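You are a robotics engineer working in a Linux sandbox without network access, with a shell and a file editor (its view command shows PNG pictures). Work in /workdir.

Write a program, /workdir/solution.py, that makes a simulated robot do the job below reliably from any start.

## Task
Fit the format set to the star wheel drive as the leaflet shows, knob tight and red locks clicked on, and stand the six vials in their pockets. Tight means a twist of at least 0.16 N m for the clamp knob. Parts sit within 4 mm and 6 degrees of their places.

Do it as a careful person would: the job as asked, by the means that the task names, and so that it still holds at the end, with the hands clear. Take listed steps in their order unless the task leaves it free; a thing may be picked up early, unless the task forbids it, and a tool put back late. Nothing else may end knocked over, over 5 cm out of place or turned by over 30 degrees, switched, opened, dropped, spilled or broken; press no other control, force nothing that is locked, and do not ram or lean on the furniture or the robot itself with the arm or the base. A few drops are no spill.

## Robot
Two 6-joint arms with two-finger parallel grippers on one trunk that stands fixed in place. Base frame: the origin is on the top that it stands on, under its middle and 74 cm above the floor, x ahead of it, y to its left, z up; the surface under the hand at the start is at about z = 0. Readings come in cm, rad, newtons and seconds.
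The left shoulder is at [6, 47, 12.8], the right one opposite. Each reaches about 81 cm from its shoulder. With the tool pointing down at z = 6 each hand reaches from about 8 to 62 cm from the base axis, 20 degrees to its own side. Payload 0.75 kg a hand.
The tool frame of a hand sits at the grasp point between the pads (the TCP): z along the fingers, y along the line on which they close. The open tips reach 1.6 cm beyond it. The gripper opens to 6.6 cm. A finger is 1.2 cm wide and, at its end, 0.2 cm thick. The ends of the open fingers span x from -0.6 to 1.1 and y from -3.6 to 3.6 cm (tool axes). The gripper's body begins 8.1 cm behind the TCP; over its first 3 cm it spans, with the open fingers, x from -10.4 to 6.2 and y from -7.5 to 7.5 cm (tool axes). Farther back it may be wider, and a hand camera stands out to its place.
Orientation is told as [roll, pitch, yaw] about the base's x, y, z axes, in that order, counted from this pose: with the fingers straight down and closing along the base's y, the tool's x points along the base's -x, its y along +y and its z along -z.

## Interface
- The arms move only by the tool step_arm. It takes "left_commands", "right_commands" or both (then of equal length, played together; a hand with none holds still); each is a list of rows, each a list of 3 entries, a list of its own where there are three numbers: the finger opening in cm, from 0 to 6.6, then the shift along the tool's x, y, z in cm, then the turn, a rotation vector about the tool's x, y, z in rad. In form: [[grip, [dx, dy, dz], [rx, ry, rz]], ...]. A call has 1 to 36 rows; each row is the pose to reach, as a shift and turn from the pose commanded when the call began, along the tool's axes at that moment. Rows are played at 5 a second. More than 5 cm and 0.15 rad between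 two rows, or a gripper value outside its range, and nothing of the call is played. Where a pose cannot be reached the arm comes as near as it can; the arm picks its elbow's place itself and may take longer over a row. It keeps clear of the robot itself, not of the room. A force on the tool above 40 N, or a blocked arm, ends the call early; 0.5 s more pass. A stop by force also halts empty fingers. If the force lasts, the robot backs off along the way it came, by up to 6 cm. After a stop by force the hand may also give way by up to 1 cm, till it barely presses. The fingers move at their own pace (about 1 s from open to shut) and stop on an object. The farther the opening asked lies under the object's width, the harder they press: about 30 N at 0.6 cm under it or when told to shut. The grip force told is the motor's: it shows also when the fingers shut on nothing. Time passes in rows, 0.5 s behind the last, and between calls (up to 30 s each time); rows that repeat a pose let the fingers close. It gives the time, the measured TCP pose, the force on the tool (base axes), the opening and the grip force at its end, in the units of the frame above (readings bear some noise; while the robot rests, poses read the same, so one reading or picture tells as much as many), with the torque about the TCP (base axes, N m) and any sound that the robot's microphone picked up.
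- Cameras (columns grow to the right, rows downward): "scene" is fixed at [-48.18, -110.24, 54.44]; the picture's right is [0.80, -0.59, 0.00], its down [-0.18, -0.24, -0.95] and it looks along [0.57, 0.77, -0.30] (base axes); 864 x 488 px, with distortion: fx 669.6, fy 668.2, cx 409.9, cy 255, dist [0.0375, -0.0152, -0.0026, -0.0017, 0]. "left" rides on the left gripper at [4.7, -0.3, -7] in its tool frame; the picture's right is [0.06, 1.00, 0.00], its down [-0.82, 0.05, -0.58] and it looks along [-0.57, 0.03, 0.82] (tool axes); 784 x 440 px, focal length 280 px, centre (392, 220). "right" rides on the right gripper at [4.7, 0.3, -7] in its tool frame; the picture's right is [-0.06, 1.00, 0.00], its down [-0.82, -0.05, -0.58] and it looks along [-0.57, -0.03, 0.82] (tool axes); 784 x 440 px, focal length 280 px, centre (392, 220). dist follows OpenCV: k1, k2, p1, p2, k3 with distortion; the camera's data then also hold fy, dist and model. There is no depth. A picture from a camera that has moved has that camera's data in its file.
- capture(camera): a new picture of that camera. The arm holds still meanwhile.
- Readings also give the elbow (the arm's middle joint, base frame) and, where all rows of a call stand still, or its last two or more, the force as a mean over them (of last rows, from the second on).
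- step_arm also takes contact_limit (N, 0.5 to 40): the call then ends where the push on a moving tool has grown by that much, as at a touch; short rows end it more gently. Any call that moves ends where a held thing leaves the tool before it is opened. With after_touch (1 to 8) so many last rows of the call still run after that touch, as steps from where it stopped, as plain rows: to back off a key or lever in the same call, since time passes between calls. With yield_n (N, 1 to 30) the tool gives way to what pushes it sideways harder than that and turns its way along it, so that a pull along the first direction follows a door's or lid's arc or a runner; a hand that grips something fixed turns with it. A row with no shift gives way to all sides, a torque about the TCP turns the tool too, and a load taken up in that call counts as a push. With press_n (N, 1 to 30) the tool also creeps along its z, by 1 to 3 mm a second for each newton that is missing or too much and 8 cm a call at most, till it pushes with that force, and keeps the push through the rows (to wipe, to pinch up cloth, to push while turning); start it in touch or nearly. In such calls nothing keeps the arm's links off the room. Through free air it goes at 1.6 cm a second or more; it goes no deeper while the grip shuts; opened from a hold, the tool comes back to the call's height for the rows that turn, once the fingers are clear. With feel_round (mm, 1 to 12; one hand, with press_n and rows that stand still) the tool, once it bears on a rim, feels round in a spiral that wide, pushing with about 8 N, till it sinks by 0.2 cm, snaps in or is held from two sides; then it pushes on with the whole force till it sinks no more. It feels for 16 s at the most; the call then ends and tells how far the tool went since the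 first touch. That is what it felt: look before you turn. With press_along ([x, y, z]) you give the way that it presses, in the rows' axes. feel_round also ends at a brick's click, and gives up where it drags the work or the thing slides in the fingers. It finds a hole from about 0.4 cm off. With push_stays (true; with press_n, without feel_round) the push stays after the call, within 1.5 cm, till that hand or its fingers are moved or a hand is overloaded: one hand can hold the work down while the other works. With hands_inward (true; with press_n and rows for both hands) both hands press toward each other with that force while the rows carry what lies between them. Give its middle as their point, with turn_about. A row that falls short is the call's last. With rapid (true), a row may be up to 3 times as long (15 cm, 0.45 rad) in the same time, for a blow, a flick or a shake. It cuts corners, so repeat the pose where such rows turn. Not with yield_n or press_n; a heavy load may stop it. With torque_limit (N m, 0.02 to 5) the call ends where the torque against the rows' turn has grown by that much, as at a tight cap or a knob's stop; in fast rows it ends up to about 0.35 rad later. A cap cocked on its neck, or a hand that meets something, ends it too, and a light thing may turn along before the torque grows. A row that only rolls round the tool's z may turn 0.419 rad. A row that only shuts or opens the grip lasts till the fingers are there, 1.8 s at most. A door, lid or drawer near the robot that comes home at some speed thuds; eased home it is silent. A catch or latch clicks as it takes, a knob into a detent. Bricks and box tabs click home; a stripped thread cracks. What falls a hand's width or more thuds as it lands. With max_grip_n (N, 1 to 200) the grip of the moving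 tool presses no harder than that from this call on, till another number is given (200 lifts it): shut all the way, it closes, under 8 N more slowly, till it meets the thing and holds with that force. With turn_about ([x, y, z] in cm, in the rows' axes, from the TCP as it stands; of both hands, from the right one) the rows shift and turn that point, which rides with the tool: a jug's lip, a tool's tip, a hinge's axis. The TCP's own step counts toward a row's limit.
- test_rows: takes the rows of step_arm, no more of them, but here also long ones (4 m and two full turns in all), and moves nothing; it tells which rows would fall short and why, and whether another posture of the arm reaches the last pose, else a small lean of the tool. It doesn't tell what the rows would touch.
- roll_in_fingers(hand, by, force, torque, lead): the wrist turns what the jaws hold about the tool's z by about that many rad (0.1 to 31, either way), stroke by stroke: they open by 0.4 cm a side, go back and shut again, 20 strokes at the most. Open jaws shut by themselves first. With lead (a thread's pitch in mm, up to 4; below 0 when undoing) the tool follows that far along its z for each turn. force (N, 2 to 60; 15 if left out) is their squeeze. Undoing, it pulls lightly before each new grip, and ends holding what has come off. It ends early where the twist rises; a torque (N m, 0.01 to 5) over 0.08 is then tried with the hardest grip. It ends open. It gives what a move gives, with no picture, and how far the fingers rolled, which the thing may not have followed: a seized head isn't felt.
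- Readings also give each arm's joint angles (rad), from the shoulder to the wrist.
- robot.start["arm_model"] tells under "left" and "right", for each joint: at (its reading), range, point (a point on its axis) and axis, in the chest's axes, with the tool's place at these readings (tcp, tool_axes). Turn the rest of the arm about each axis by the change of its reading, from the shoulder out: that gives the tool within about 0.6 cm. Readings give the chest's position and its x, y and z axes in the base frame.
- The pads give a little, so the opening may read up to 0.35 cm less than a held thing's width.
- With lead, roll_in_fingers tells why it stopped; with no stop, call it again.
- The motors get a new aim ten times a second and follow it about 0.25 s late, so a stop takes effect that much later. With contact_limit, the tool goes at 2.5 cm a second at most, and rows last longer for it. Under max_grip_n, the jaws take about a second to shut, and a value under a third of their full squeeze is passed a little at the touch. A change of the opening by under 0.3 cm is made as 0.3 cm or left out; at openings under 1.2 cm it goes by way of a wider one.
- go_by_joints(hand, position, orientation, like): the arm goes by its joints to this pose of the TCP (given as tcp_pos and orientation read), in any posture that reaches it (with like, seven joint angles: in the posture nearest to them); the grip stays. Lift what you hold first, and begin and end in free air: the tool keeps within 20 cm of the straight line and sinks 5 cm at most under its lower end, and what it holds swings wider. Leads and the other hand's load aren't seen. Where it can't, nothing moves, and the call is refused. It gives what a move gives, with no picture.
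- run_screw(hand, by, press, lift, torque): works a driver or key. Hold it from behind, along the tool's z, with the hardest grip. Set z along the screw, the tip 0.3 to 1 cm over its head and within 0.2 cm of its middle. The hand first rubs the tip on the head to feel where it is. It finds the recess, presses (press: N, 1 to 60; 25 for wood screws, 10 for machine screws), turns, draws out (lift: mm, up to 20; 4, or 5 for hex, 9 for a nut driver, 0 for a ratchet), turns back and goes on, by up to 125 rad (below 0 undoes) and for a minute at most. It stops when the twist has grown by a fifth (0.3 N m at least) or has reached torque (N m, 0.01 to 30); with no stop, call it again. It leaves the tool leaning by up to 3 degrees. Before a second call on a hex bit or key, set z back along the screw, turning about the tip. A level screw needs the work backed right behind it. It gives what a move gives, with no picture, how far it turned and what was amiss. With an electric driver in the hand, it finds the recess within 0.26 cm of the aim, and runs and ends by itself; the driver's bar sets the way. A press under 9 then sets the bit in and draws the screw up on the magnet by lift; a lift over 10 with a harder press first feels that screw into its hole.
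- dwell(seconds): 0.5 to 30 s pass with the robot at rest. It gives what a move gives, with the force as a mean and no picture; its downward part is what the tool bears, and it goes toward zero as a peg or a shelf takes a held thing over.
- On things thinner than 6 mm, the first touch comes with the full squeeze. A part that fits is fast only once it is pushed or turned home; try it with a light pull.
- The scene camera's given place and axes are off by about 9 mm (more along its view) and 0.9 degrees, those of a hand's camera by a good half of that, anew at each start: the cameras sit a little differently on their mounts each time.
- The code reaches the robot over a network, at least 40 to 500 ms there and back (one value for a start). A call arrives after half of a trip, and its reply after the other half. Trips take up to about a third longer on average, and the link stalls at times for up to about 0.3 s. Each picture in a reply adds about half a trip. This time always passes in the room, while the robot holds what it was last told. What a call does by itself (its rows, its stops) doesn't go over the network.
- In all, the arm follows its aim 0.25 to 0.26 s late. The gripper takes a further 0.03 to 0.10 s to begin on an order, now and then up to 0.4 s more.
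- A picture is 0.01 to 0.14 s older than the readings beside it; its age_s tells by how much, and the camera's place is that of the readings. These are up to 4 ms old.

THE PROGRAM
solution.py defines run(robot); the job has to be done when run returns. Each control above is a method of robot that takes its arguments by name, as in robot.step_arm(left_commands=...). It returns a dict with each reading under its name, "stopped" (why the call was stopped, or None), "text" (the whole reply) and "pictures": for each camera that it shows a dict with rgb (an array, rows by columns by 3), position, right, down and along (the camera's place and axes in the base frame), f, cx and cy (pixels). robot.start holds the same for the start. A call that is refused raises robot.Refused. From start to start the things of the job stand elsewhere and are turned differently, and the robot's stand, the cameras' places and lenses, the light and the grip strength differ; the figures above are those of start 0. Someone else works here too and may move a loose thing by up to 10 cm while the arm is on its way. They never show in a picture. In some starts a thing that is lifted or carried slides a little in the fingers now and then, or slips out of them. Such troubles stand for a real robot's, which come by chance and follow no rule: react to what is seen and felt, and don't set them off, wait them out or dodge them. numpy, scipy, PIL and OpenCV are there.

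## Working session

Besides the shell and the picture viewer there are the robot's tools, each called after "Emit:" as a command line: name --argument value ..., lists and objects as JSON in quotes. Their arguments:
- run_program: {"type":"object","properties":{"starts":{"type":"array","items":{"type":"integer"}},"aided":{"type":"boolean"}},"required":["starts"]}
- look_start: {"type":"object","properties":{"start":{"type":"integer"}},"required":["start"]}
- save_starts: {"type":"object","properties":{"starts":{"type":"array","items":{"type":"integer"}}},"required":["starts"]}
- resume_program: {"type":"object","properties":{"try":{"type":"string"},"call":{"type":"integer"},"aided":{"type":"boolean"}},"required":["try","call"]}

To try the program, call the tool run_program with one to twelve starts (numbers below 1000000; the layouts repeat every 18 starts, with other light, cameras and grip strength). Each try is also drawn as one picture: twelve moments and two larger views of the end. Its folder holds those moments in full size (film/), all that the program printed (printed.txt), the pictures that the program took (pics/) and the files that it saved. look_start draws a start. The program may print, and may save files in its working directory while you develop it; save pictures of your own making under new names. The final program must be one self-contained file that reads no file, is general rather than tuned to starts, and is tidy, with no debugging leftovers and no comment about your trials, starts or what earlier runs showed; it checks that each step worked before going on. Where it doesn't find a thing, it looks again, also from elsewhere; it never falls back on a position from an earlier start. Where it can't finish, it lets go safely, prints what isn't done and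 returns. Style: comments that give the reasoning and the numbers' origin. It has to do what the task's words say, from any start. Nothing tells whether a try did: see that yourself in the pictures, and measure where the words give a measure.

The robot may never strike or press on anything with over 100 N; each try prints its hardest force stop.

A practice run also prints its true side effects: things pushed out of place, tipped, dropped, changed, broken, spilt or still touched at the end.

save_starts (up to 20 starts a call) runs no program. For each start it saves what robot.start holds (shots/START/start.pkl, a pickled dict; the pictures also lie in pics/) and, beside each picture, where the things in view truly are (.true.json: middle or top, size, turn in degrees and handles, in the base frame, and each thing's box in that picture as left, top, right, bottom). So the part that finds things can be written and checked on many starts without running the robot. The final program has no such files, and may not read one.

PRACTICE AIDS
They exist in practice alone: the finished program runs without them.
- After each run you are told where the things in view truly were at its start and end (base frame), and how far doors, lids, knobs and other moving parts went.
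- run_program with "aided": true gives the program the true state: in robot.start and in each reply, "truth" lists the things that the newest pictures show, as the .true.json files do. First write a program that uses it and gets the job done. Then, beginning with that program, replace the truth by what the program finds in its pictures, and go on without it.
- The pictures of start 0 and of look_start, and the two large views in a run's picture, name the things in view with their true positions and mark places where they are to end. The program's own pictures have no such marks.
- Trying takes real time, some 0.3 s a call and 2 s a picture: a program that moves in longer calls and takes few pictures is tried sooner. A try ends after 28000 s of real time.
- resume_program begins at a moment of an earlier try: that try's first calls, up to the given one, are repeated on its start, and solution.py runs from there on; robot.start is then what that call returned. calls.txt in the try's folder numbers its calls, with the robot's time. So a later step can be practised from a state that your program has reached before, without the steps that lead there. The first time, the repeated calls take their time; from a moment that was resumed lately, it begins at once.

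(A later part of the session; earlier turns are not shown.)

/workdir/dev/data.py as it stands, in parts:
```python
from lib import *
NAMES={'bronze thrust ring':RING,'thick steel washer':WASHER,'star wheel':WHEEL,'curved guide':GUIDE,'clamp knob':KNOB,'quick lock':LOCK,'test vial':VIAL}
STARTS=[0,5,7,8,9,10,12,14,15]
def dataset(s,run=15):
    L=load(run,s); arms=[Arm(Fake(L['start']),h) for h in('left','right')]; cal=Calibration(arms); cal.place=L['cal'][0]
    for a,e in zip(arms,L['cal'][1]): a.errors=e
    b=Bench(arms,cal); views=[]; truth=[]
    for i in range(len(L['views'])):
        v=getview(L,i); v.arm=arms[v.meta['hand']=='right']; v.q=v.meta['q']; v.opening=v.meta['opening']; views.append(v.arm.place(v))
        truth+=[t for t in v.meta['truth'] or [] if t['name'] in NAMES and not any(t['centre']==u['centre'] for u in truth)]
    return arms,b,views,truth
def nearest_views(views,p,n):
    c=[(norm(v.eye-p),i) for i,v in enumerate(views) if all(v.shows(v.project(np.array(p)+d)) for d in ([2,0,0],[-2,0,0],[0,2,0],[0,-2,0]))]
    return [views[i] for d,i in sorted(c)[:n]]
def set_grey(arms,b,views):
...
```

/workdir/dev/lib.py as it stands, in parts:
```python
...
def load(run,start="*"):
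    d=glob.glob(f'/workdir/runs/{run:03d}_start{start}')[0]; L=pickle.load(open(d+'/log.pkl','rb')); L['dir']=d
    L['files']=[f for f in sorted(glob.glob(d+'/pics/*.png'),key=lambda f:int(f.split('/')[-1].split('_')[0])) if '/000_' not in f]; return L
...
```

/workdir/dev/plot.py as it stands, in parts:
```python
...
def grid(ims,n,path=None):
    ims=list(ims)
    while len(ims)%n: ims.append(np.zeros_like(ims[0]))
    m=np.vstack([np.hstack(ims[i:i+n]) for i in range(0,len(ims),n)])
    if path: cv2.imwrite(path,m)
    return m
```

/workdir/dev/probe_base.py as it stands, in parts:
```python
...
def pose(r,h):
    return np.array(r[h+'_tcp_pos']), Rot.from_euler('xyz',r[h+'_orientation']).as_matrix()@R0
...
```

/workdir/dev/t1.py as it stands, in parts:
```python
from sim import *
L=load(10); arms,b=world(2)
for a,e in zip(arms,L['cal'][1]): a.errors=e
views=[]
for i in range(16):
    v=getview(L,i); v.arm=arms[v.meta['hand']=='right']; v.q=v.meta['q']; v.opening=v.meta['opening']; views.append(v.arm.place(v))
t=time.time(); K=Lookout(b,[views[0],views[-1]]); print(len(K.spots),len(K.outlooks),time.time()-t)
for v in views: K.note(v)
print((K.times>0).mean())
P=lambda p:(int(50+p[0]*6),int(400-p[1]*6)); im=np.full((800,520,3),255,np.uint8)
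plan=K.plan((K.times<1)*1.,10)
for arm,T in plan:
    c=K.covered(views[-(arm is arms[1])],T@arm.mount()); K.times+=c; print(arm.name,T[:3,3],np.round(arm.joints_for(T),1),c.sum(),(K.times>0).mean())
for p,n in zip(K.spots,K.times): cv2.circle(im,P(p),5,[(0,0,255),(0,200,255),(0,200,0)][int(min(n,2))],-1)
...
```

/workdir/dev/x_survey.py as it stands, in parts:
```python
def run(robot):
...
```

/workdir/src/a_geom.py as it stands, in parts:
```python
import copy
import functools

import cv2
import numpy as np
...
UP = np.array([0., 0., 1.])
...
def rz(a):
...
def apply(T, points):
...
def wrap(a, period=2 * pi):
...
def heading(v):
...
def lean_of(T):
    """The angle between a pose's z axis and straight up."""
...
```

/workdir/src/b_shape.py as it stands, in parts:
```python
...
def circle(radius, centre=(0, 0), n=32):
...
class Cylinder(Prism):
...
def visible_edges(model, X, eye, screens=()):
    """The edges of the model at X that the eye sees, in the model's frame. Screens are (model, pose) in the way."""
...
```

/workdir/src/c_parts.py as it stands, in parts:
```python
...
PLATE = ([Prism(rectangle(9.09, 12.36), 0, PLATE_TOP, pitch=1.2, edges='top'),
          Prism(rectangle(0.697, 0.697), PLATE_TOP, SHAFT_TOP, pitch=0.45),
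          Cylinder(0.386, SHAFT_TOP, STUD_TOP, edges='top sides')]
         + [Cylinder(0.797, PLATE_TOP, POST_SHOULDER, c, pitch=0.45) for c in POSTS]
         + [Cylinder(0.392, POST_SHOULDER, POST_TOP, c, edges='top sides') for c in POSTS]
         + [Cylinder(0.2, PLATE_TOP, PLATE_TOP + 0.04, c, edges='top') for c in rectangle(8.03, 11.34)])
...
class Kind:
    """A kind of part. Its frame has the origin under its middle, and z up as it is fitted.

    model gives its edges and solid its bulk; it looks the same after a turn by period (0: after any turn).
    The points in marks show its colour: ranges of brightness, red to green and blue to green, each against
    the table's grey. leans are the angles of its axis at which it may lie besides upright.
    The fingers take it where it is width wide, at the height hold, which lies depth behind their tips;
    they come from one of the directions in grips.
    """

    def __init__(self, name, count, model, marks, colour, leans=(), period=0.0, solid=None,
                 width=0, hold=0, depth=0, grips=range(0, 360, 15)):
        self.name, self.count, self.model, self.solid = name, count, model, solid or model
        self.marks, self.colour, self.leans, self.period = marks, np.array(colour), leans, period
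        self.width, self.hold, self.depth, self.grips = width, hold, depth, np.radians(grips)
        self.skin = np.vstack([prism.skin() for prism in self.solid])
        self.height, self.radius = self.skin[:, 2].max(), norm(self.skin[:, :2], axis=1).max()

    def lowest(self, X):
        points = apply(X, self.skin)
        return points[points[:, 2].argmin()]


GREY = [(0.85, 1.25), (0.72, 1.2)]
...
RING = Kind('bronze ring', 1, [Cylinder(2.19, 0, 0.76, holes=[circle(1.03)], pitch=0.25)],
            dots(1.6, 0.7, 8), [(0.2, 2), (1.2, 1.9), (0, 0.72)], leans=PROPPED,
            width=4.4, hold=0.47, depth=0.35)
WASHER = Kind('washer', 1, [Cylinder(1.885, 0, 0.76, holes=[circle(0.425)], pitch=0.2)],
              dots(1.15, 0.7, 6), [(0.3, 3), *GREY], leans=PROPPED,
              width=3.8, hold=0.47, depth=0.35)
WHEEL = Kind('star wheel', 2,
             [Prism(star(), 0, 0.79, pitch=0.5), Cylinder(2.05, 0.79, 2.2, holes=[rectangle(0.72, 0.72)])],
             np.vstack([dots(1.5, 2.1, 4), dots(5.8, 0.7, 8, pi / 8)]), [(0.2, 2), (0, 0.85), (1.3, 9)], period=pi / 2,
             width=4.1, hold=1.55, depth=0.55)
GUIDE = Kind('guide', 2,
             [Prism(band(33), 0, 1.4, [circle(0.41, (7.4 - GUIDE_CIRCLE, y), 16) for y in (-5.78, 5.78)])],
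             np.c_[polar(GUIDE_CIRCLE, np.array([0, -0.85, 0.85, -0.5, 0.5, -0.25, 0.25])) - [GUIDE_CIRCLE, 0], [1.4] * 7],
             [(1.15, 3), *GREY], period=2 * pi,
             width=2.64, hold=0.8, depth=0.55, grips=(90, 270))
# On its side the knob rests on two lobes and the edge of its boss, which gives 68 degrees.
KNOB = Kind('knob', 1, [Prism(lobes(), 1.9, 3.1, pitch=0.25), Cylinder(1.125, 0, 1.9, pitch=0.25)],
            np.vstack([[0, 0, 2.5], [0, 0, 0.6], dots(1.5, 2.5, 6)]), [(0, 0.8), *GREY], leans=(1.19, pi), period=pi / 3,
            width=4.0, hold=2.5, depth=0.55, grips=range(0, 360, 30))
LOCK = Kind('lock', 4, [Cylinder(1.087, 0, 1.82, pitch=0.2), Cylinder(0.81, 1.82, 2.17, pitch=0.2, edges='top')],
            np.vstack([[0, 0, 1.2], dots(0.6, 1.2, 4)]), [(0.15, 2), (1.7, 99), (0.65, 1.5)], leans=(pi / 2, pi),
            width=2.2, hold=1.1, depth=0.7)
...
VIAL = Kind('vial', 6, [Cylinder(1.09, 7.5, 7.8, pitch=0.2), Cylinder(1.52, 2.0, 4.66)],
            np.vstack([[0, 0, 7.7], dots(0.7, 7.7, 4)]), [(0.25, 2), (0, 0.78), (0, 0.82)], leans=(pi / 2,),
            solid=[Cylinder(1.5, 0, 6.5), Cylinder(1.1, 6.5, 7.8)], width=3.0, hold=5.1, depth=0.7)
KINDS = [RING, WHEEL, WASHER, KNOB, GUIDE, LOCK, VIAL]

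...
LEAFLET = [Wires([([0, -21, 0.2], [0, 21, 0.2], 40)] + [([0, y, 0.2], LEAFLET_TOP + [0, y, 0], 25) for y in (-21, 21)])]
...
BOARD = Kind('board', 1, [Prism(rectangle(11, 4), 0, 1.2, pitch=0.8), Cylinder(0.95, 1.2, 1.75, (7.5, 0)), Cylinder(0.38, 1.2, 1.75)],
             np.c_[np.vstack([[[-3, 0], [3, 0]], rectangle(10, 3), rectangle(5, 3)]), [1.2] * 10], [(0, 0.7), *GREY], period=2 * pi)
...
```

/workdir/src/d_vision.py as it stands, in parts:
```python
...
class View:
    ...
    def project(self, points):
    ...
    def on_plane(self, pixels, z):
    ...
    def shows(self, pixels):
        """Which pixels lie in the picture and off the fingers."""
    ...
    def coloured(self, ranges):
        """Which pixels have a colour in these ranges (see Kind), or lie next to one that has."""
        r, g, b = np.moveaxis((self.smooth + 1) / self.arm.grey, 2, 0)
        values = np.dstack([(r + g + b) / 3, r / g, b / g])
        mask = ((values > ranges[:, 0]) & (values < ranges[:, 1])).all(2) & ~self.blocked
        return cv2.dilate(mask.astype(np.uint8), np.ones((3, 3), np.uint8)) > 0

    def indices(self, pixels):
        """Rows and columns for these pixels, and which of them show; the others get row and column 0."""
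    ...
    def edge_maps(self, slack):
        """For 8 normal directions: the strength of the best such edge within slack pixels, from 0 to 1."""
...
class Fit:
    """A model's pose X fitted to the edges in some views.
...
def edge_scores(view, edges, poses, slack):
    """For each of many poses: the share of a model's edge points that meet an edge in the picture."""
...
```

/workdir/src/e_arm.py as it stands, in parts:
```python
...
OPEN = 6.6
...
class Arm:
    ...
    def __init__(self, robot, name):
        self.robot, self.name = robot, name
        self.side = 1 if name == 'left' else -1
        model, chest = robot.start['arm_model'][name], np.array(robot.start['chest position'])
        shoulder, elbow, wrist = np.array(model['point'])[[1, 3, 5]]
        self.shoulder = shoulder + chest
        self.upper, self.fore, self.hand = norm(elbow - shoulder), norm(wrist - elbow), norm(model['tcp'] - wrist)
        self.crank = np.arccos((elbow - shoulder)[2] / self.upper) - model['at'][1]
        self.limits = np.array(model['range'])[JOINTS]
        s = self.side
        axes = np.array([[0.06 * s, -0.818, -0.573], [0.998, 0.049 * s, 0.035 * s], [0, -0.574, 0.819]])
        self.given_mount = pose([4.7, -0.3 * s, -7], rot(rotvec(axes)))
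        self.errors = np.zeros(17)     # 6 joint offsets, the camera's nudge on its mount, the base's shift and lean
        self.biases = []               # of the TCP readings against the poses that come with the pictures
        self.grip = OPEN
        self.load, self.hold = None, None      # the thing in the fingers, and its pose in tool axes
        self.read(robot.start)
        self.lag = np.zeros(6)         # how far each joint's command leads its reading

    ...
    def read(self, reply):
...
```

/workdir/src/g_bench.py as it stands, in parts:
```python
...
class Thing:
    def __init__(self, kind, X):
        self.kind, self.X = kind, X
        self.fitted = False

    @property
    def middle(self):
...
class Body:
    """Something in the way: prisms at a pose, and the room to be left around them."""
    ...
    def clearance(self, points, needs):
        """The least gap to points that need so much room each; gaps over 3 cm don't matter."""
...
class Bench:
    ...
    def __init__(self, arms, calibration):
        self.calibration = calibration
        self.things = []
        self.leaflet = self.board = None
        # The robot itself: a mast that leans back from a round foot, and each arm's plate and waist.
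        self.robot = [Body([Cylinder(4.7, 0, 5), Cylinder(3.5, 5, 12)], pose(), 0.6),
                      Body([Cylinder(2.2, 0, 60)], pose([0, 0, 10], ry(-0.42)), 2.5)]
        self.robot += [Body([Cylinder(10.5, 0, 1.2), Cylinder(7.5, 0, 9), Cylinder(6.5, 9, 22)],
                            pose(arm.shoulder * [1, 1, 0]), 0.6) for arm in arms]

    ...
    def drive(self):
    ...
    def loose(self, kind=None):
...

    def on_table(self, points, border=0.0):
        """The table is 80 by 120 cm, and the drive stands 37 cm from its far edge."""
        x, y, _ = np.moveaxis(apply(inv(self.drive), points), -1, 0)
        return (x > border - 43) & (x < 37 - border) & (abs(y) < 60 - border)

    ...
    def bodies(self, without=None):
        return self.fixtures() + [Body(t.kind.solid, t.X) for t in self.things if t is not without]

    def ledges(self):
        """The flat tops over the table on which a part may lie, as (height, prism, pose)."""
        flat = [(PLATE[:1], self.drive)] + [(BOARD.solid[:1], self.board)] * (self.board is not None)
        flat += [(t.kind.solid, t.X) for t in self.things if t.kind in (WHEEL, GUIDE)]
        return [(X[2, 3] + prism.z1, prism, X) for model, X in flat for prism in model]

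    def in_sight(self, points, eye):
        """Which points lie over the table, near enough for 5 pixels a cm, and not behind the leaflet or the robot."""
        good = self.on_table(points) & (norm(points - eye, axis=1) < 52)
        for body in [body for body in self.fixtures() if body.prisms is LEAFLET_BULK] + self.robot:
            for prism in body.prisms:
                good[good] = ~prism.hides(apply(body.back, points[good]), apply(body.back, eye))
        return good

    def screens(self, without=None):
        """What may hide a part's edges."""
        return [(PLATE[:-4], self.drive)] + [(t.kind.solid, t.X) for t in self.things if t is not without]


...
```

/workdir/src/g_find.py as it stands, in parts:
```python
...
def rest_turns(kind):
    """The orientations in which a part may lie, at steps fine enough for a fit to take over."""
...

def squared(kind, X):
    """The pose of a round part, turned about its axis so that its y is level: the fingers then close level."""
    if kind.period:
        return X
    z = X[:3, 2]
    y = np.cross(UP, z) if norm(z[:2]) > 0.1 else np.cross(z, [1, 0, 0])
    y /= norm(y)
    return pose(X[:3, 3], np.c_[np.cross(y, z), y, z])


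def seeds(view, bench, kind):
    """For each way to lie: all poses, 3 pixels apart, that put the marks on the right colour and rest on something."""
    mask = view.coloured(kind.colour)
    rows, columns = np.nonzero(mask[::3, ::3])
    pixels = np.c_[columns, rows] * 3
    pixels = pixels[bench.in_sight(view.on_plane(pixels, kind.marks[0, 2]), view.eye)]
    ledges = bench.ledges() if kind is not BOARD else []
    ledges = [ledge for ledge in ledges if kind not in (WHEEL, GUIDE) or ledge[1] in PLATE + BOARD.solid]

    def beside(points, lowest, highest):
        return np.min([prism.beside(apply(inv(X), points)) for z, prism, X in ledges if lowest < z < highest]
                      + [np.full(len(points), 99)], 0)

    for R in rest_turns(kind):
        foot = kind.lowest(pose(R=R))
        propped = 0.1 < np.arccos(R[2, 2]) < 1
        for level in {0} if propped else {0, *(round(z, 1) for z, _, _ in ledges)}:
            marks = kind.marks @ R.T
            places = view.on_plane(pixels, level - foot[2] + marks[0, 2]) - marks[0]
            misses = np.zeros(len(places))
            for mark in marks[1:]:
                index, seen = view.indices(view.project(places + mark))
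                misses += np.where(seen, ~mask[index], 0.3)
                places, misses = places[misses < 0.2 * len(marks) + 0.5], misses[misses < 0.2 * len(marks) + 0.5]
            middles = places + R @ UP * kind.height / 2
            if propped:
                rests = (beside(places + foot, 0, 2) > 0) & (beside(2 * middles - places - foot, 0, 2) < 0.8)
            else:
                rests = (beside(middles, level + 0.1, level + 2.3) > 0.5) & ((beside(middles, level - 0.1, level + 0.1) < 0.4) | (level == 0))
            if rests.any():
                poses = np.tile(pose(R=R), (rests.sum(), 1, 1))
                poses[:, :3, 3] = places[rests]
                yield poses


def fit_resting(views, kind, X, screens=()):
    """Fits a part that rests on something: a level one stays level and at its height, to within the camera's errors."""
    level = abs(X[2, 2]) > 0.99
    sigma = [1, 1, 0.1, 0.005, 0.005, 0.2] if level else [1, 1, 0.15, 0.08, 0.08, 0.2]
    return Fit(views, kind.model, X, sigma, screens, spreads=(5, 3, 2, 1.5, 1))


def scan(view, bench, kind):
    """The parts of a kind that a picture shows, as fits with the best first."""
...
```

```bash
cd /workdir/dev; mkdir -p old; mv x_rest.py x_knob.py an*.py ba*.py x_base.py x_cal.py x_geo.py x_t.py edge0.py probe_base.py t_plate.py t1.py geo.py old/; grep -l b64decode old/*.py
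cat > t3.py <<'E'
from data import *
import sys
def prepared(s):
    arms,b,views,truth=dataset(s); b.leaflet=b.drive@pose([17,0,0]); set_grey(arms,b,views)
    b.leaflet=Fit(views[:16],LEAFLET,b.leaflet,[2,2,.05,.002,.002,.05],spreads=(8,6,4,3,2,1.5,1)).X
    try: b.board=pickle.load(open(f'/tmp/board{s}.pkl','rb'))
    except FileNotFoundError:
        b.board=max((f for v in views[16:] for f in scan(v,b,BOARD)),key=lambda f:f.quality*f.count).X; pickle.dump(b.board,open(f'/tmp/board{s}.pkl','wb'))
    return arms,b,views,truth
def true_middle(t):
    p=np.array(t['centre'],float)
    if NAMES[t['name']] is GUIDE: p+=rz(np.radians(t['yaw']))@[1.75,0,0]
    return p
if __name__=='__main__':
  for s in map(int,sys.argv[1:]):
    arms,b,views,truth=prepared(s); print('START',s,len(truth))
    for kind in KINDS:
        t0=time.time(); T=[t for t in truth if NAMES[t['name']] is kind]; good={i:[] for i in range(len(T))}; bad=[]
        for k,v in list(enumerate(views))[16:]:
            for f in scan(v,b,kind):
                m=Thing(kind,f.X).middle; d=[norm(m-true_middle(t)) for t in T]
                if d and min(d)<1.5: good[int(np.argmin(d))].append('%.2f/%.1f%s'%(f.quality,min(d),'' if abs(np.degrees(lean_of(f.X))-T[int(np.argmin(d))]['tilt'])<12 else 'T'))
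                else: bad.append((round(f.quality,2),k,f.count,np.round(m).astype(int).tolist(),int(np.degrees(lean_of(f.X)))))
        print(' ',kind.name,'%.1fs'%(time.time()-t0),[' '.join(g) for g in good.values()]); print('      bad',len(bad),sorted(bad,reverse=True)[:4])
E
python3 t3.py 0 7
```

```text
old/x_knob.py
old/x_rest.py
START 0 16
  bronze ring 0.6s ['0.84/0.5 0.87/0.5 0.80/0.4']
      bad 0 []
  star wheel 0.6s ['0.84/0.3 0.90/0.3', '']
      bad 0 []
  washer 6.9s ['0.82/0.7 0.95/0.6']
      bad 26 [(0.62, 23, 29, [21, 8, 1], 20), (0.59, 21, 107, [21, -17, 1], 24), (0.45, 18, 105, [19, -37, 0], 0), (0.45, 17, 83, [18, -40, 0], 0)]
  knob 11.7s ['0.84/0.5']
      bad 50 [(0.64, 20, 13, [47, -63, 2], 70), (0.57, 21, 111, [48, -21, 2], 63), (0.56, 19, 122, [29, -62, 2], 57), (0.55, 23, 89, [18, 48, 2], 68)]
  guide 26.8s ['0.84/0.3', '0.88/0.4 0.73/0.4 0.83/0.4']
      bad 16 [(0.74, 17, 116, [34, -29, 1], 0), (0.72, 17, 175, [30, -32, 1], 0), (0.72, 17, 142, [32, -31, 1], 0), (0.68, 21, 137, [32, -23, 1], 0)]
  lock 1.2s ['0.91/0.4', '0.88/0.4T 0.85/0.6T 0.85/0.6T', '0.93/0.3']
      bad 8 [(0.92, 16, 69, [0, -22, 1], 179), (0.84, 17, 76, [0, -22, 1], 179), (0.82, 18, 78, [0, -22, 1], 179), (0.44, 23, 78, [12, -1, 1], 179)]
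  vial 1.5s ['0.67/0.5 0.83/0.4 0.70/0.4 0.82/0.5', '0.71/0.5 0.72/0.5 0.74/0.5', '0.77/0.4 0.77/0.3', '0.83/0.6', '0.71/0.4 0.72/0.4 0.73/0.4', '0.77/0.5']
      bad 40 [(0.5, 17, 53, [14, -40, 1], 93), (0.48, 19, 53, [38, -34, 1], 93), (0.47, 21, 107, [48, -15, 2], 83), (0.46, 21, 103, [44, -20, 1], 92)]
START 7 17
  bronze ring 0.6s ['0.88/0.4 0.85/0.4 0.83/0.2']
      bad 0 []
  star wheel 0.9s ['0.86/0.1 0.86/0.1 0.84/0.1', '0.82/0.1 0.82/0.1']
      bad 0 []
  washer 8.2s ['0.85/0.0 0.84/0.1 0.81/0.1']
      bad 29 [(0.7, 24, 106, [61, 32, 1], 48), (0.56, 20, 106, [18, -29, 0], 0), (0.52, 25, 106, [49, 3, 1], 37), (0.49, 25, 73, [45, 8, 1], 30)]
  knob 14.6s ['0.82/0.2 0.83/0.2 0.81/0.2']
      bad 34 [(0.65, 18, 42, [54, -19, 2], 68), (0.59, 19, 116, [20, -62, 2], 57), (0.58, 16, 114, [-4, -41, 2], 63), (0.53, 19, 130, [33, -62, 2], 57)]
  guide 33.8s ['', '0.89/0.3 0.87/0.3']
      bad 20 [(0.75, 17, 127, [41, -32, 1], 0), (0.69, 20, 121, [41, -31, 1], 0), (0.69, 20, 114, [44, -30, 1], 0), (0.69, 17, 171, [36, -32, 1], 0)]
  lock 0.4s ['0.87/0.3T', '', '', '']
      bad 0 []
  vial 2.2s ['0.74/0.3 0.74/0.3', '0.83/0.3 0.60/0.3 0.75/0.3 0.82/0.3', '0.89/0.2', '0.79/0.3 0.73/0.2 0.88/0.2', '0.80/0.3 0.73/0.4', '0.78/0.2 0.77/0.3']
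      bad 45 [(0.62, 24, 30, [62, 9, 2], 88), (0.57, 21, 65, [66, 13, 2], 87), (0.57, 20, 104, [18, -14, 2], 89), (0.55, 20, 105, [10, -14, 2], 87)]
```

```bash
cd /workdir/dev; cat > t4.py <<'E'
from t3 import *
s=int(sys.argv[1]); arms,b,views,truth=prepared(s); ims=[]
for k in map(int,sys.argv[2].split(',')):
    v=views[k]; im=v.rgb[:,:,::-1].copy(); m=v.coloured(globals()[sys.argv[3]].colour); im2=im.copy(); im2[m]=(im2[m]*.5+np.array([0,0,255])*.5).astype(np.uint8); ims+=[im,im2]
cv2.imwrite('/workdir/viz/a.png',grid(ims,2))
E
python3 t4.py 7 17,20,24 GUIDE
```

```text
(no output)
```

View /workdir/viz/a.png

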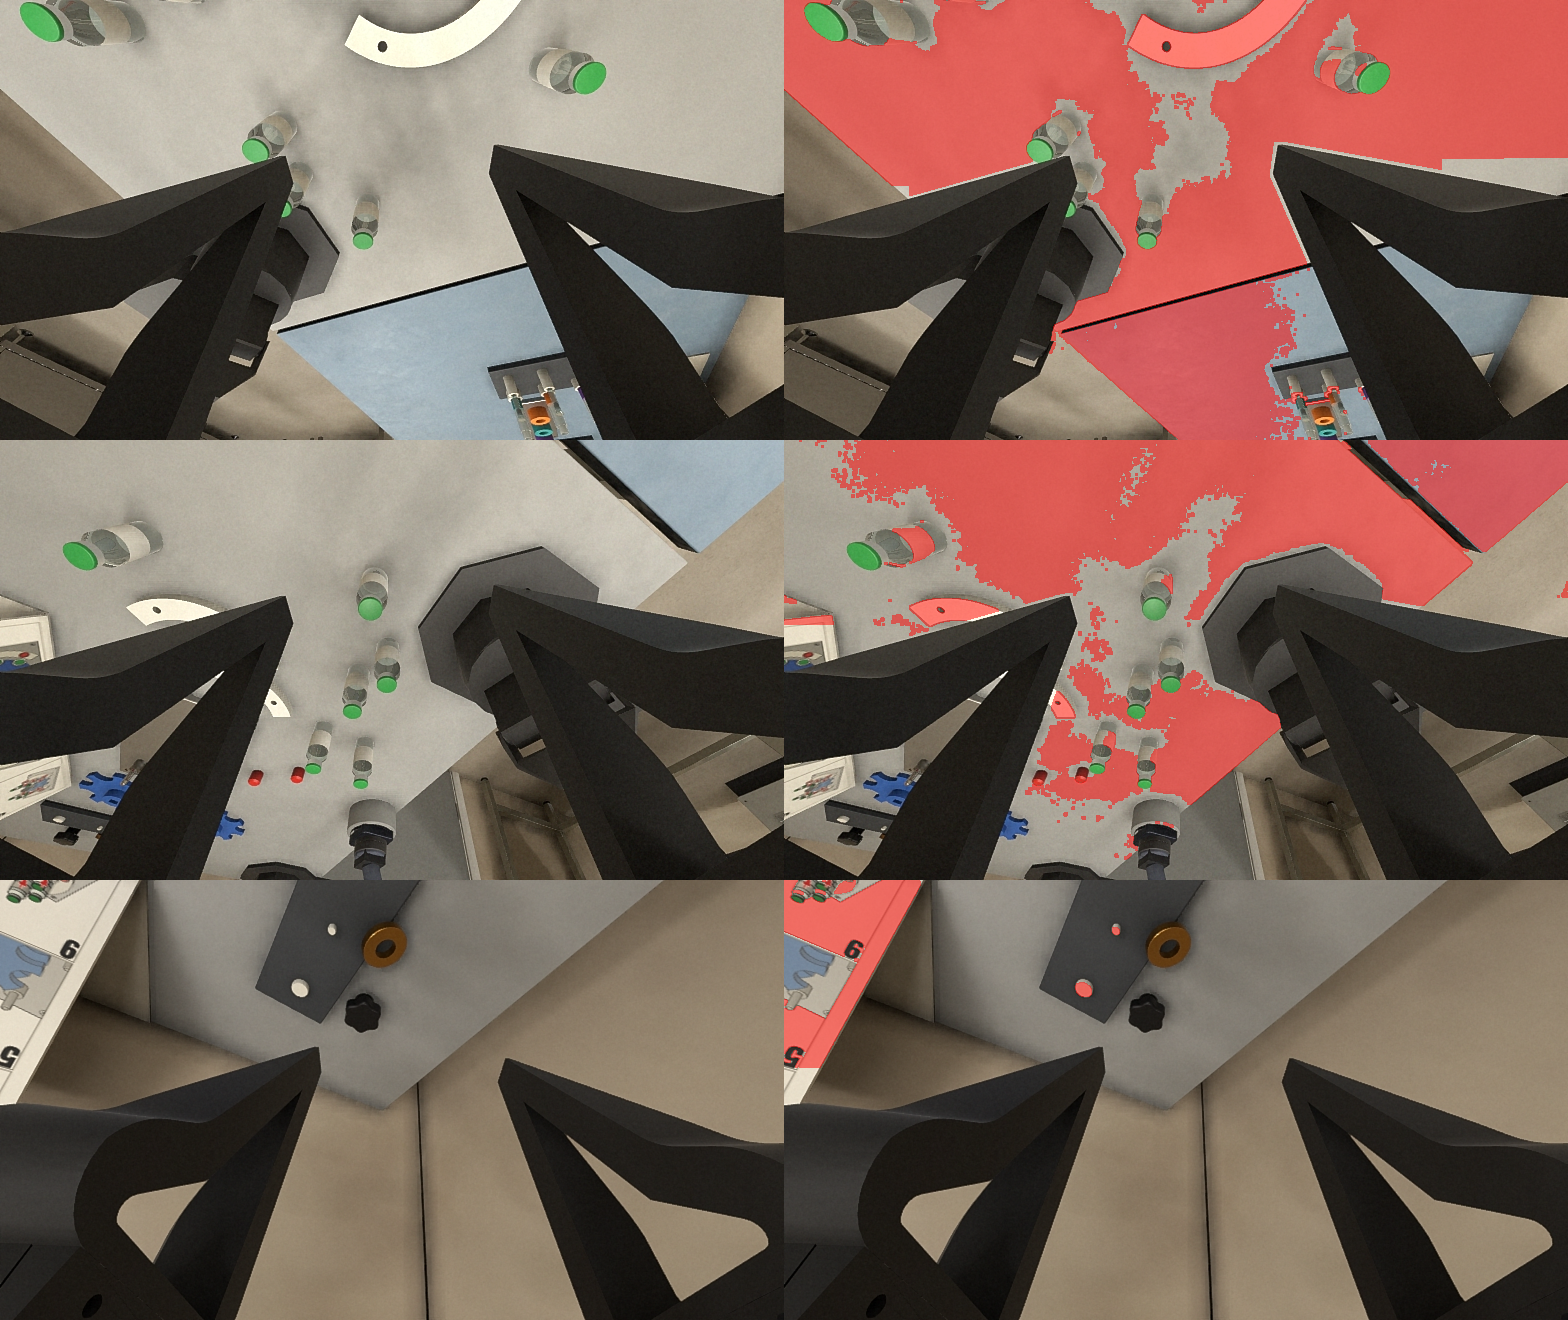

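```bash
cd /workdir/dev; cat > t5.py <<'E'
from t3 import *
ims=[]
for s,name in ((8,'clamp knob'),(14,'clamp knob'),(12,'clamp knob'),(10,'clamp knob'),(0,'quick lock'),(10,'quick lock')):
    arms,b,views,truth=prepared(s)
    t=min([t for t in truth if t['name']==name],key=lambda t:norm(np.array(t['centre'])-b.drive[:3,3])); p=np.array(t['centre'])
    vs=nearest_views(views,p,3)
    for v in (vs*3)[:3]:
        c=v.project(p); w=int(280*3.3/norm(v.eye-p)); im=cv2.getRectSubPix(v.rgb[:,:,::-1].copy(),(2*w,2*w),(float(c[0]),float(c[1])))
        im=cv2.resize(im,(220,220),interpolation=cv2.INTER_CUBIC); im=(255*(im/255.)**.6).astype(np.uint8); cv2.putText(im,'%d d%.0f'%(s,norm(v.eye-p)),(3,14),0,.5,(0,255,255),1); ims.append(im)
grid(ims,6,'/workdir/viz/a.png')
E
python3 t5.py
```

```text
(no output)
```

View /workdir/viz/a.png

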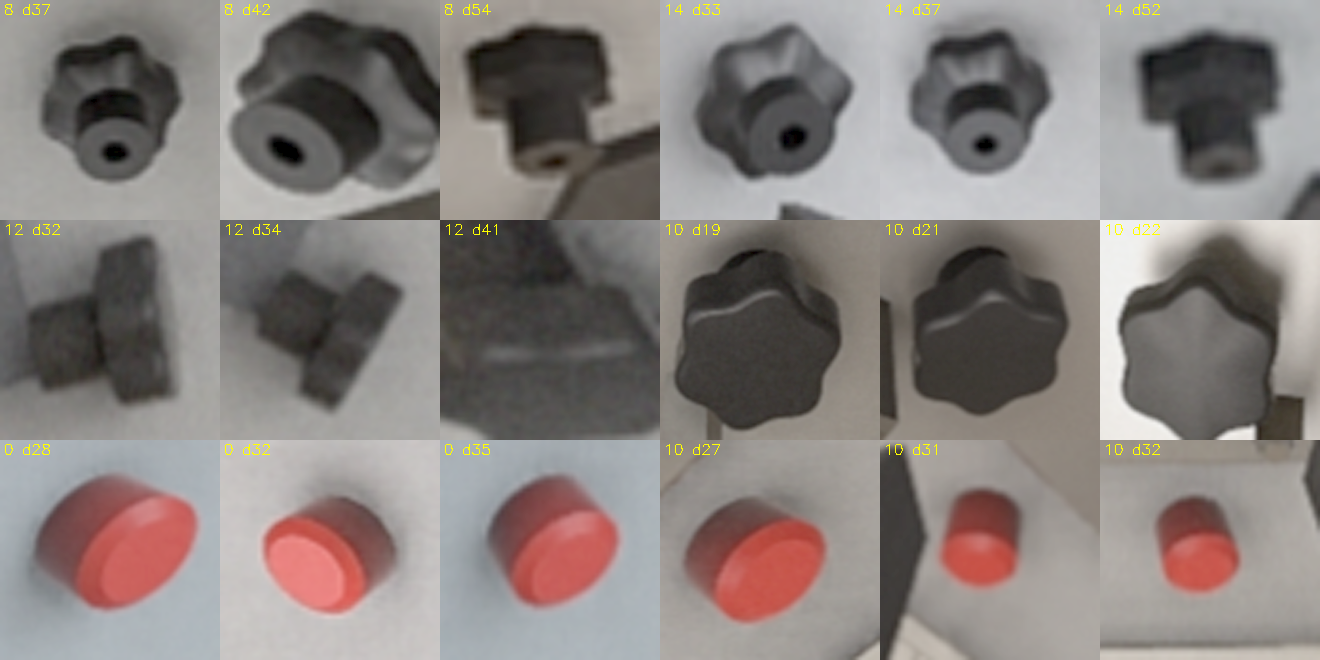

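```bash
cd /workdir; python3 - <<'E'
import re
def sub(f,a,b,n=1):
    s=open(f).read(); assert s.count(a)>=1,(f,a); open(f,'w').write(s.replace(a,b) if n==0 else s.replace(a,b,n))
f='src/c_parts.py'
sub(f,'''    The points in marks show its colour: ranges of brightness, red to green and blue to green, each against
    the table's grey. leans''','''    The points in marks show its colour: ranges of brightness, red to green and blue to green, each against
    the table's grey, and for white parts of brightness against the surroundings. leans''')
sub(f,"[(1.15, 3), *GREY], period=2 * pi,","[(0.7, 3), *GREY, (1.1, 99)], period=2 * pi,")
sub(f,"Cylinder(1.125, 0, 1.9, pitch=0.25)],","Cylinder(1.125, 0, 1.9, holes=[circle(0.39)], pitch=0.25)],")
sub(f,"leans=(1.19, pi)","leans=(1.19, pi / 2, pi)")
sub(f,"# On its side the knob rests on two lobes and the edge of its boss, which gives 68 degrees.","# On its side the knob rests on two lobes, alone or with the edge of its boss, which gives 68 degrees.")
sub(f,"LOCK = Kind('lock', 4, [Cylinder(1.087, 0, 1.82, pitch=0.2), Cylinder(0.81, 1.82, 2.17, pitch=0.2, edges='top')],",
"LOCK = Kind('lock', 4,\n            [Cylinder(1.087, 0, 1.82, holes=[circle(0.41)], pitch=0.2), Cylinder(0.81, 1.82, 2.17, pitch=0.2, edges='top')],")
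sub(f,"KINDS = [RING, WHEEL, WASHER, KNOB, GUIDE, LOCK, VIAL]","KINDS = [WHEEL, GUIDE, RING, LOCK, VIAL, KNOB, WASHER]     # those that are hardest to mistake come first")
f='src/d_vision.py'
sub(f,'''        values = np.dstack([(r + g + b) / 3, r / g, b / g])
''','''        # The surroundings are the median over a third of the picture's height, with the fingers made grey.
        coarse = np.where(self.blocked, self.arm.grey[1], self.smooth[..., 1])[::8, ::8].astype(np.uint8)
        around = cv2.resize(cv2.medianBlur(coarse, 19), g.shape[::-1]) + 1.0
        values = np.dstack([(r + g + b) / 3, r / g, b / g, self.smooth[..., 1] / around])[..., :len(ranges)]
''')
f='src/e_arm.py'
sub(f,"        self.grip = OPEN\n","        self.grey = None               # the table's colour in this arm's camera\n        self.grip = OPEN\n")
f='src/g_bench.py'
sub(f,'''    def __init__(self, kind, X):
        self.kind, self.X = kind, X
        self.fitted = False
''','''    """A part. While it is lost, X is where it was last known to be, or None."""

    def __init__(self, kind, X=None):
        self.kind, self.X = kind, X
        self.lost, self.fitted = X is None, False
''')
sub(f,"        self.things = []\n","        self.things = [Thing(kind) for kind in KINDS for _ in range(kind.count)]\n")
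sub(f,'''    def on_table(self''','''    def known(self, without=None):
        return [t for t in self.things if t.X is not None and t is not without]

    def on_table(self''')
sub(f,"[Body(t.kind.solid, t.X) for t in self.things if t is not without]","[Body(t.kind.solid, t.X) for t in self.known(without)]")
sub(f,"for t in self.things if t.kind in (WHEEL, GUIDE)]","for t in self.known() if t.kind in (WHEEL, GUIDE) and not t.lost]")
sub(f,"[(t.kind.solid, t.X) for t in self.things if t is not without]","[(t.kind.solid, t.X) for t in self.known(without) if not t.lost]")
f='src/g_find.py'
s=open(f).read()
a=s.index('def squared'); b=s.index('def seeds')
s=s[:a]+'''def turned_like(kind, X, other):
    """X, turned about its axis as near to the other pose as the part's symmetry allows."""
    angle = heading((inv(X) @ other)[:3, 0])
    return X @ pose(R=rz(angle - wrap(angle, kind.period) if kind.period else angle))


'''+s[b:]
a=s.index('def fit_resting')
s=s[:a]+'''def fit_resting(view, kind, X, screens=(), slack=1.0):
    """Fits a part that rests on something: a level one stays level and at its height, to within the camera's errors."""
    sigma = [slack, slack, 0.1, 0.005, 0.005, 0.2] if abs(X[2, 2]) > 0.999 else [slack, slack, 0.15, 0.08, 0.08, 0.2]
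    fit = Fit([view], kind.model, X, sigma, screens, spreads=(5, 3, 2, 1.5, 1))
    # Parts mostly stand upright, and that counts: the other poses have more freedom to match stray edges.
    fit.score = fit.quality - 0.08 * (X[2, 2] < 0.999)
    return fit


def scan(view, bench, kind):
    """The parts of a kind that a picture may show, as fits with the best first."""
    guesses = []
    for poses in seeds(view, bench, kind):
        # The edges that show from straight above show from every side.
        edges = visible_edges(kind.model, poses[0], poses[0][:3, 3] + [0.01, 0, 99])
        scores = edge_scores(view, edges[::len(edges) // 60 + 1], poses, 3)
        while scores.max() > 0.45:
            X = poses[scores.argmax()]
            guesses.append((scores.max(), X))
            scores[norm(poses[:, :2, 3] - X[:2, 3], axis=1) < 1.5] = 0

    def together(X, Y):
        """Whether two poses put the first mark on about the same spot of the picture."""
        a, b = (apply(Z, kind.marks[0]) - view.eye for Z in (X, Y))
        return norm(np.cross(a, b)) / norm(b) < 1.5

    fits, tried = [], []
    for _, X in sorted(guesses, key=lambda guess: -guess[0]):
        if len(tried) < 8 + 4 * kind.count and sum(together(X, Y) and abs(Y[2, 2] - X[2, 2]) < 0.05 for Y in tried) < 2:
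            tried.append(X)
            fits.append(fit_resting(view, kind, X))
    found = []
    for fit in sorted(fits, key=lambda fit: -fit.score):
        if fit.score > 0.45 and fit.count > 30 and not any(together(fit.X, other.X) for other in found):
            found.append(fit)
    return found


def witnesses(views, bench, thing, reach):
    """The views from within reach that should show most of a part, nearest first."""
    skin = apply(thing.X, thing.kind.skin)
    return sorted((view for view in views if norm(view.eye - thing.middle) < reach
                   and view.shows(view.project(skin)).mean() > 0.45 and bench.in_sight(thing.middle[None], view.eye)[0]),
                  key=lambda view: norm(view.eye - thing.middle))


def overlap(a, b):
    """Whether two parts would take up the same room."""
    return any(Body(p.kind.solid, p.X).clearance(np.vstack([apply(q.X, q.kind.skin), q.middle]), np.zeros(len(q.kind.skin) + 1)) < -0.35
               for p, q in ((a, b), (b, a))) or norm(a.middle - b.middle) < 0.7


def update(bench, views, kind):
    """Brings the loose parts of a kind up to date with new pictures: confirmed, moved, found or lost."""
    things = bench.loose(kind)
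    others = [t for t in bench.known() if t not in things and not t.lost]
    screens = [(PLATE[:-4], bench.drive)] + [(t.kind.solid, t.X) for t in others]
    guesses = [(fit.X, view) for view in views for fit in scan(view, bench, kind)]
    guesses += [(t.X, view) for t in things if t.X is not None for view in witnesses(views, bench, t, 52)[:1]]
    sightings = []
    for X, view in guesses:
        # What is really there shows in a second picture too, where there is one.
        first = fit_resting(view, kind, X, screens)
        more = witnesses([v for v in views if v is not view], bench, Thing(kind, first.X), 52)[:3]
        second = max((fit_resting(v, kind, first.X, screens, 0.2).score for v in more), default=first.score)
        if first.count > 30:
            sightings.append((0.65 * first.score + 0.35 * second, Thing(kind, first.X)))
    seen = []
    for score, new in sorted(sightings, key=lambda sighting: -sighting[0]):
        expected = any(t.X is not None and norm(t.middle - new.middle) < 1 for t in things)
        if score > (0.45 if expected else 0.58) and len(seen) < len(things) and not any(overlap(new, t) for t in others + seen):
            seen.append(new)

    def distance(thing, new):
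        return 12 if thing.X is None else min(norm(thing.middle - new.middle), 12 if thing.lost else np.inf)

    # Each sighting goes to the nearest part; nobody moves a part by more than 10 cm, but a lost one may be anywhere.
    while seen:
        thing, new = min(itertools.product(things, seen), key=lambda pair: distance(*pair))
        if distance(thing, new) > 12:
            break
        thing.X, thing.lost = new.X if thing.X is None else turned_like(kind, new.X, thing.X), False
        things.remove(thing)
        seen.remove(new)
    for thing in things:
        thing.lost = thing.lost or bool(witnesses(views, bench, thing, 25))
'''
open(f,'w').write(s)
sub('src/a_geom.py','import functools\n','import functools\nimport itertools\n')
E
cd dev; cat > t6.py <<'E'
from t3 import *
_fr=None
for s in map(int,sys.argv[1:]):
    arms,b,views,truth=prepared(s); print('START',s,len(truth)); use=views
    for kind in KINDS:
        t0=time.time(); update(b,use,kind); T=[t for t in truth if NAMES[t['name']] is kind]; out=[]
        for t in b.loose(kind):
            if t.X is None: out.append('MISSING'); continue
            d=[norm(t.middle-true_middle(u)) for u in T]; q=max(fit_resting(v,kind,t.X).quality for v in witnesses(views,b,t,52)[:3] or views[:1])
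            if d and min(d)<1.5: out.append('%.1f/%.2f%s'%(min(d),q,'' if abs(np.degrees(lean_of(t.X))-T[int(np.argmin(d))]['tilt'])<8 else 'TILT%d'%np.degrees(lean_of(t.X))))
            else: out.append('%s%s/%.2f/%d'%('new' if len(T)<kind.count else 'WRONG',np.round(t.middle).astype(int).tolist(),q,np.degrees(lean_of(t.X))))
        print('  %s %.0fs'%(kind.name[:6],time.time()-t0),' '.join(out),end=';')
    print()
E
(python3 t6.py 0 7 8 9 10 > /tmp/a.txt 2>&1 &  python3 t6.py 5 12 14 15 > /tmp/b.txt 2>&1; wait); cat /tmp/a.txt /tmp/b.txt
```

```text
Still running in the background as job /tmp/bash_jobs.1000/13a639857216 (pid 3398).
```

```bash
cat /tmp/a.txt /tmp/b.txt; ps aux | grep t6 | head; env | grep -i thread
```

```text
agent     3427  0.0  0.0   4320  2604 ?        S    13:02   0:00 grep t6
```

```bash
kill -- -$(cat /tmp/bash_jobs.1000/13a639857216/pid); cd /workdir/dev; cat > t7.py <<'E'
from t3 import *
import cProfile,pstats
arms,b,views,truth=prepared(7)
def f():
    for kind in KINDS:
        t0=time.time(); update(b,views[2:26:3],kind); print(kind.name,'%.1f'%(time.time()-t0),flush=True)
cProfile.run('f()','/tmp/prof'); pstats.Stats('/tmp/prof').sort_stats('tottime').print_stats(12)
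E
timeout 400 python3 t7.py | cut -c1-150
```

```text
star wheel 1.1
guide 9.2
bronze ring 0.5
lock 5.0
vial 6.1
knob 65.1
washer 119.8
Thu Dec 24 13:06:03 2026    /tmp/prof

         23094933 function calls (23085095 primitive calls) in 206.702 seconds

   Ordered by: internal time
   List reduced from 236 to 12 due to restriction <12>

   ncalls  tottime  percall  cumtime  percall filename:lineno(function)
   487972   87.262    0.000   87.262    0.000 {method 'reduce' of 'numpy.ufunc' objects}
    43266   72.440    0.002  162.497    0.004 <string>:161(beside)
   100054    5.332    0.000    5.383    0.000 <string>:380(project)
    21596    4.124    0.000    4.804    0.000 <string>:144(hides)
     4162    3.448    0.001  179.752    0.043 <string>:941(seeds)
     4106    3.199    0.001   14.863    0.004 <string>:504(edge_scores)
    90149    2.214    0.000    5.182    0.000 <string>:392(shows)
     9905    1.757    0.000    6.584    0.001 <string>:399(trace)
   187538    1.681    0.000    1.714    0.000 <string>:49(apply)
    85932    0.957    0.000    6.929    0.000 <string>:440(indices)
```

```bash
cd /workdir; cat > dev/ed.py <<'E'
def sub(f,a,b,n=1):
    f='/workdir/src/'+f if '/' not in f else f
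    s=open(f).read(); assert s.count(a)>=1,(f,a); open(f,'w').write(s.replace(a,b) if n==0 else s.replace(a,b,n))
def between(f,a,b,new):
    "replaces from the start of a up to the start of b (b=None: to the end)"
    f='/workdir/src/'+f if '/' not in f else f
    s=open(f).read(); i=s.index(a); j=len(s) if b is None else s.index(b,i+1); open(f,'w').write(s[:i]+new+s[j:])
E
cd dev; python3 - <<'E'
from ed import *
between('g_bench.py','    def ledges(self)','    def in_sight','''    def relief(self, kind):
        """The heights of the flat tops on which a part of this kind may lie, and a function that looks them up."""
        flat = [(PLATE[:1], self.drive)] + [(BOARD.solid[:1], self.board)] * (self.board is not None)
        flat += [(t.kind.solid, t.X) for t in self.known() if t.kind in (WHEEL, GUIDE) and t.kind is not kind and not t.lost]
        tops = [(round(X[2, 3] + prism.z1, 1), prism, X) for model, X in flat for prism in model]
        heights = np.zeros((600, 600))     # 4 cells a cm, around the drive

        def cells(points):
            return np.clip((points[:, :2] - self.drive[:2, 3]) * 4 + 300, 0, 599).astype(np.int32)

        for z, prism, X in sorted(tops, key=lambda top: top[0]):
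            cv2.fillPoly(heights, [cells(apply(X, np.c_[prism.loops[0], 0 * prism.loops[0][:, 0]]))], z)
        return {0, *(z for z, _, _ in tops)}, lambda points: heights[tuple(cells(points).T[::-1])]

''')
between('g_find.py','def seeds','def fit_resting','''def seeds(view, bench, kind):
    """For each way to lie: all poses, 3 pixels apart, that put the marks on the right colour and rest on something."""
    mask = view.coloured(kind.colour)
    # Every part has edges, so bare stretches of the table are left out.
    mask &= cv2.dilate((view.edge_maps(3).max(0) > 0.5).astype(np.uint8), np.ones((31, 31), np.uint8)) > 0
    rows, columns = np.nonzero(mask[::3, ::3])
    pixels = np.c_[columns, rows] * 3
    pixels = pixels[bench.in_sight(view.on_plane(pixels, kind.marks[0, 2]), view.eye)]
    levels, height_at = bench.relief(kind)
    for R in rest_turns(kind):
        marks, foot, middle = kind.marks @ R.T, kind.lowest(pose(R=R)), R @ UP * kind.height / 2
        propped = 0.1 < np.arccos(R[2, 2]) < 1
        for level in {0} if propped else levels:
            places = view.on_plane(pixels, level - foot[2] + marks[0, 2]) - marks[0]
            if propped:
                places = places[(height_at(places + foot) == 0) & (height_at(places + middle + 1.3 * (middle - foot)) > 0)]
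            else:
                places = places[height_at(places + middle) == level]
            misses = np.zeros(len(places))
            for mark in marks[1:]:
                index, seen = view.indices(view.project(places + mark))
                misses += np.where(seen, ~mask[index], 0.3)
                places, misses = places[misses < 0.2 * len(marks) + 0.5], misses[misses < 0.2 * len(marks) + 0.5]
            if len(places):
                poses = np.tile(pose(R=R), (len(places), 1, 1))
                poses[:, :3, 3] = places
                yield poses


''')
sub('g_find.py',"    mask &= cv2.dilate((view.edge_maps(3).max(0) > 0.5).astype(np.uint8), np.ones((31, 31), np.uint8)) > 0\n    rows, columns = np.nonzero(mask[::3, ::3])",
"    near_edges = cv2.dilate((view.edge_maps(3).max(0) > 0.5).astype(np.uint8), np.ones((61, 61), np.uint8)) > 0\n    rows, columns = np.nonzero((mask & near_edges)[::3, ::3])")
E
timeout 400 python3 t7.py | cut -c1-150
```

```text
star wheel 1.4
guide 9.0
bronze ring 1.1
lock 3.2
vial 4.5
knob 12.3
washer 5.5
Thu Dec 24 13:07:13 2026    /tmp/prof

         21409711 function calls (21401113 primitive calls) in 37.095 seconds

   Ordered by: internal time
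   List reduced from 236 to 12 due to restriction <12>

   ncalls  tottime  percall  cumtime  percall filename:lineno(function)
   186047    5.721    0.000    5.721    0.000 {method 'reduce' of 'numpy.ufunc' objects}
    20341    3.802    0.000    4.452    0.000 <string>:144(hides)
   119864    3.179    0.000    3.235    0.000 <string>:380(project)
     3300    2.401    0.001    8.598    0.003 <string>:504(edge_scores)
     3356    1.681    0.001   16.776    0.005 <string>:949(seeds)
   111380    1.601    0.000    4.582    0.000 <string>:392(shows)
     8484    1.314    0.000    5.023    0.001 <string>:399(trace)
   120237    0.797    0.000    0.816    0.000 <string>:49(apply)
       56    0.738    0.013    5.180    0.092 <string>:446(edge_maps)
```

```bash
cd /workdir/dev; export OMP_NUM_THREADS=1 OPENBLAS_NUM_THREADS=1; (timeout 560 python3 -u t6.py 0 7 8 9 10 > /tmp/a.txt 2>&1 &  timeout 560 python3 -u t6.py 5 12 14 15 > /tmp/b.txt 2>&1; wait); cat /tmp/a.txt /tmp/b.txt
```

```text
START 0 16
  star w 5s 0.3/0.82 0.3/0.80;  guide 31s 0.3/0.96 0.4/0.88;  bronze 4s 0.5/0.88;  lock 9s 0.3/0.92 new[-1, -22, 1]/0.93/0 0.3/0.89 0.4/0.90;  vial 12s 0.3/0.90 0.6/0.81 0.5/0.82 0.5/0.74 0.5/0.76 0.5/0.74;  knob 46s 0.5/0.84;  washer 20s 0.6/0.96;
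START 7 17
  star w 7s 0.1/0.86 0.1/0.78;  guide 28s 0.3/0.95 0.3/0.91;  bronze 4s 0.4/0.88;  lock 11s 0.2/0.91 0.1/0.91 0.2/0.86 0.3/0.80;  vial 11s 0.2/0.87 0.2/0.87 0.4/0.84 0.3/0.80 0.2/0.77 0.3/0.76;  knob 49s 0.2/0.83;  washer 20s 0.0/0.85;
START 8 16
  star w 6s 0.3/0.80 0.2/0.79;  guide 32s 0.5/0.90 0.3/0.84;  bronze 5s 0.1/0.86;  lock 9s 0.4/0.91 0.3/0.90 new[18, -21, 1]/0.90/0 0.4/0.83;  vial 10s 0.4/0.81 0.6/0.83 0.4/0.80 0.4/0.81 0.3/0.81 0.5/0.79;  knob 35s 0.5/0.75;  washer 17s 0.1/0.91;
START 9 17
  star w 5s 0.5/0.85 0.4/0.81;  guide 21s 0.2/0.93 0.1/0.92;  bronze 3s 0.2/0.89;  lock 9s 0.5/0.89 0.3/0.87 0.4/0.91 0.2/0.88;  vial 12s 0.4/0.85 0.3/0.86 0.3/0.85 0.4/0.86 0.1/0.87 0.4/0.80;  knob 40s 0.3/0.80;  washer 16s 0.3/0.86;
START 10 16
  star w 5s 0.3/0.79 0.3/0.78;  guide 23s 0.7/0.96 0.7/0.95;  bronze 3s 0.3/0.88;  lock 8s 0.5/0.90 0.7/0.81 new[48, -10, 1]/0.85/0 0.6/0.76;  vial 8s 0.5/0.75 0.7/0.84 0.5/0.83 0.8/0.80 0.5/0.80 0.6/0.83;START 5 17
  star w 5s 0.3/0.81 0.3/0.77;  guide 28s 0.2/0.91 0.2/0.91;  bronze 5s 0.3/0.90;  lock 6s 0.1/0.91 0.2/0.90 0.2/0.90 0.3/0.81;  vial 12s 0.3/0.83 0.3/0.89 0.3/0.79 0.3/0.81 0.3/0.80 0.1/0.73;  knob 48s 0.4/0.79;  washer 19s 0.5/0.83;
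START 12 16
  star w 6s 0.1/0.81 0.2/0.75;  guide 31s 0.1/0.92 0.1/0.88;  bronze 4s 0.2/0.88;  lock 9s 0.0/0.92 0.1/0.89 new[56, -32, 1]/0.85/0 0.3/0.84;  vial 11s 0.2/0.80 0.2/0.80 0.1/0.83 0.1/0.81 0.2/0.82 0.1/0.76;  knob 56s 0.6/0.77;  washer 21s 0.2/0.88;
START 14 16
  star w 6s 0.4/0.83 0.3/0.78;  guide 30s 0.7/0.90 0.7/0.87;  bronze 4s 0.2/0.92;  lock 8s new[16, -6, 1]/0.89/0 0.8/0.91 0.9/0.89 0.3/0.82;  vial 8s 0.7/0.86 0.7/0.87 0.8/0.82 0.9/0.80 0.8/0.79 0.8/0.74;  knob 40s 0.4/0.72;  washer 16s 0.2/0.81;
START 15 16
  star w 5s 0.4/0.82 0.3/0.83;  guide 24s 0.2/0.96 0.1/0.89;  bronze 3s 0.5/0.89;  lock 7s 0.2/0.92 0.2/0.92 0.2/0.90 new[41, -20, 1]/0.87/0;  vial 9s 0.2/0.76 0.4/0.85 0.4/0.86 0.2/0.80 0.4/0.81 0.2/0.70;  knob 32s 0.5/0.74;  washer 17s 0.4/0.76;
```

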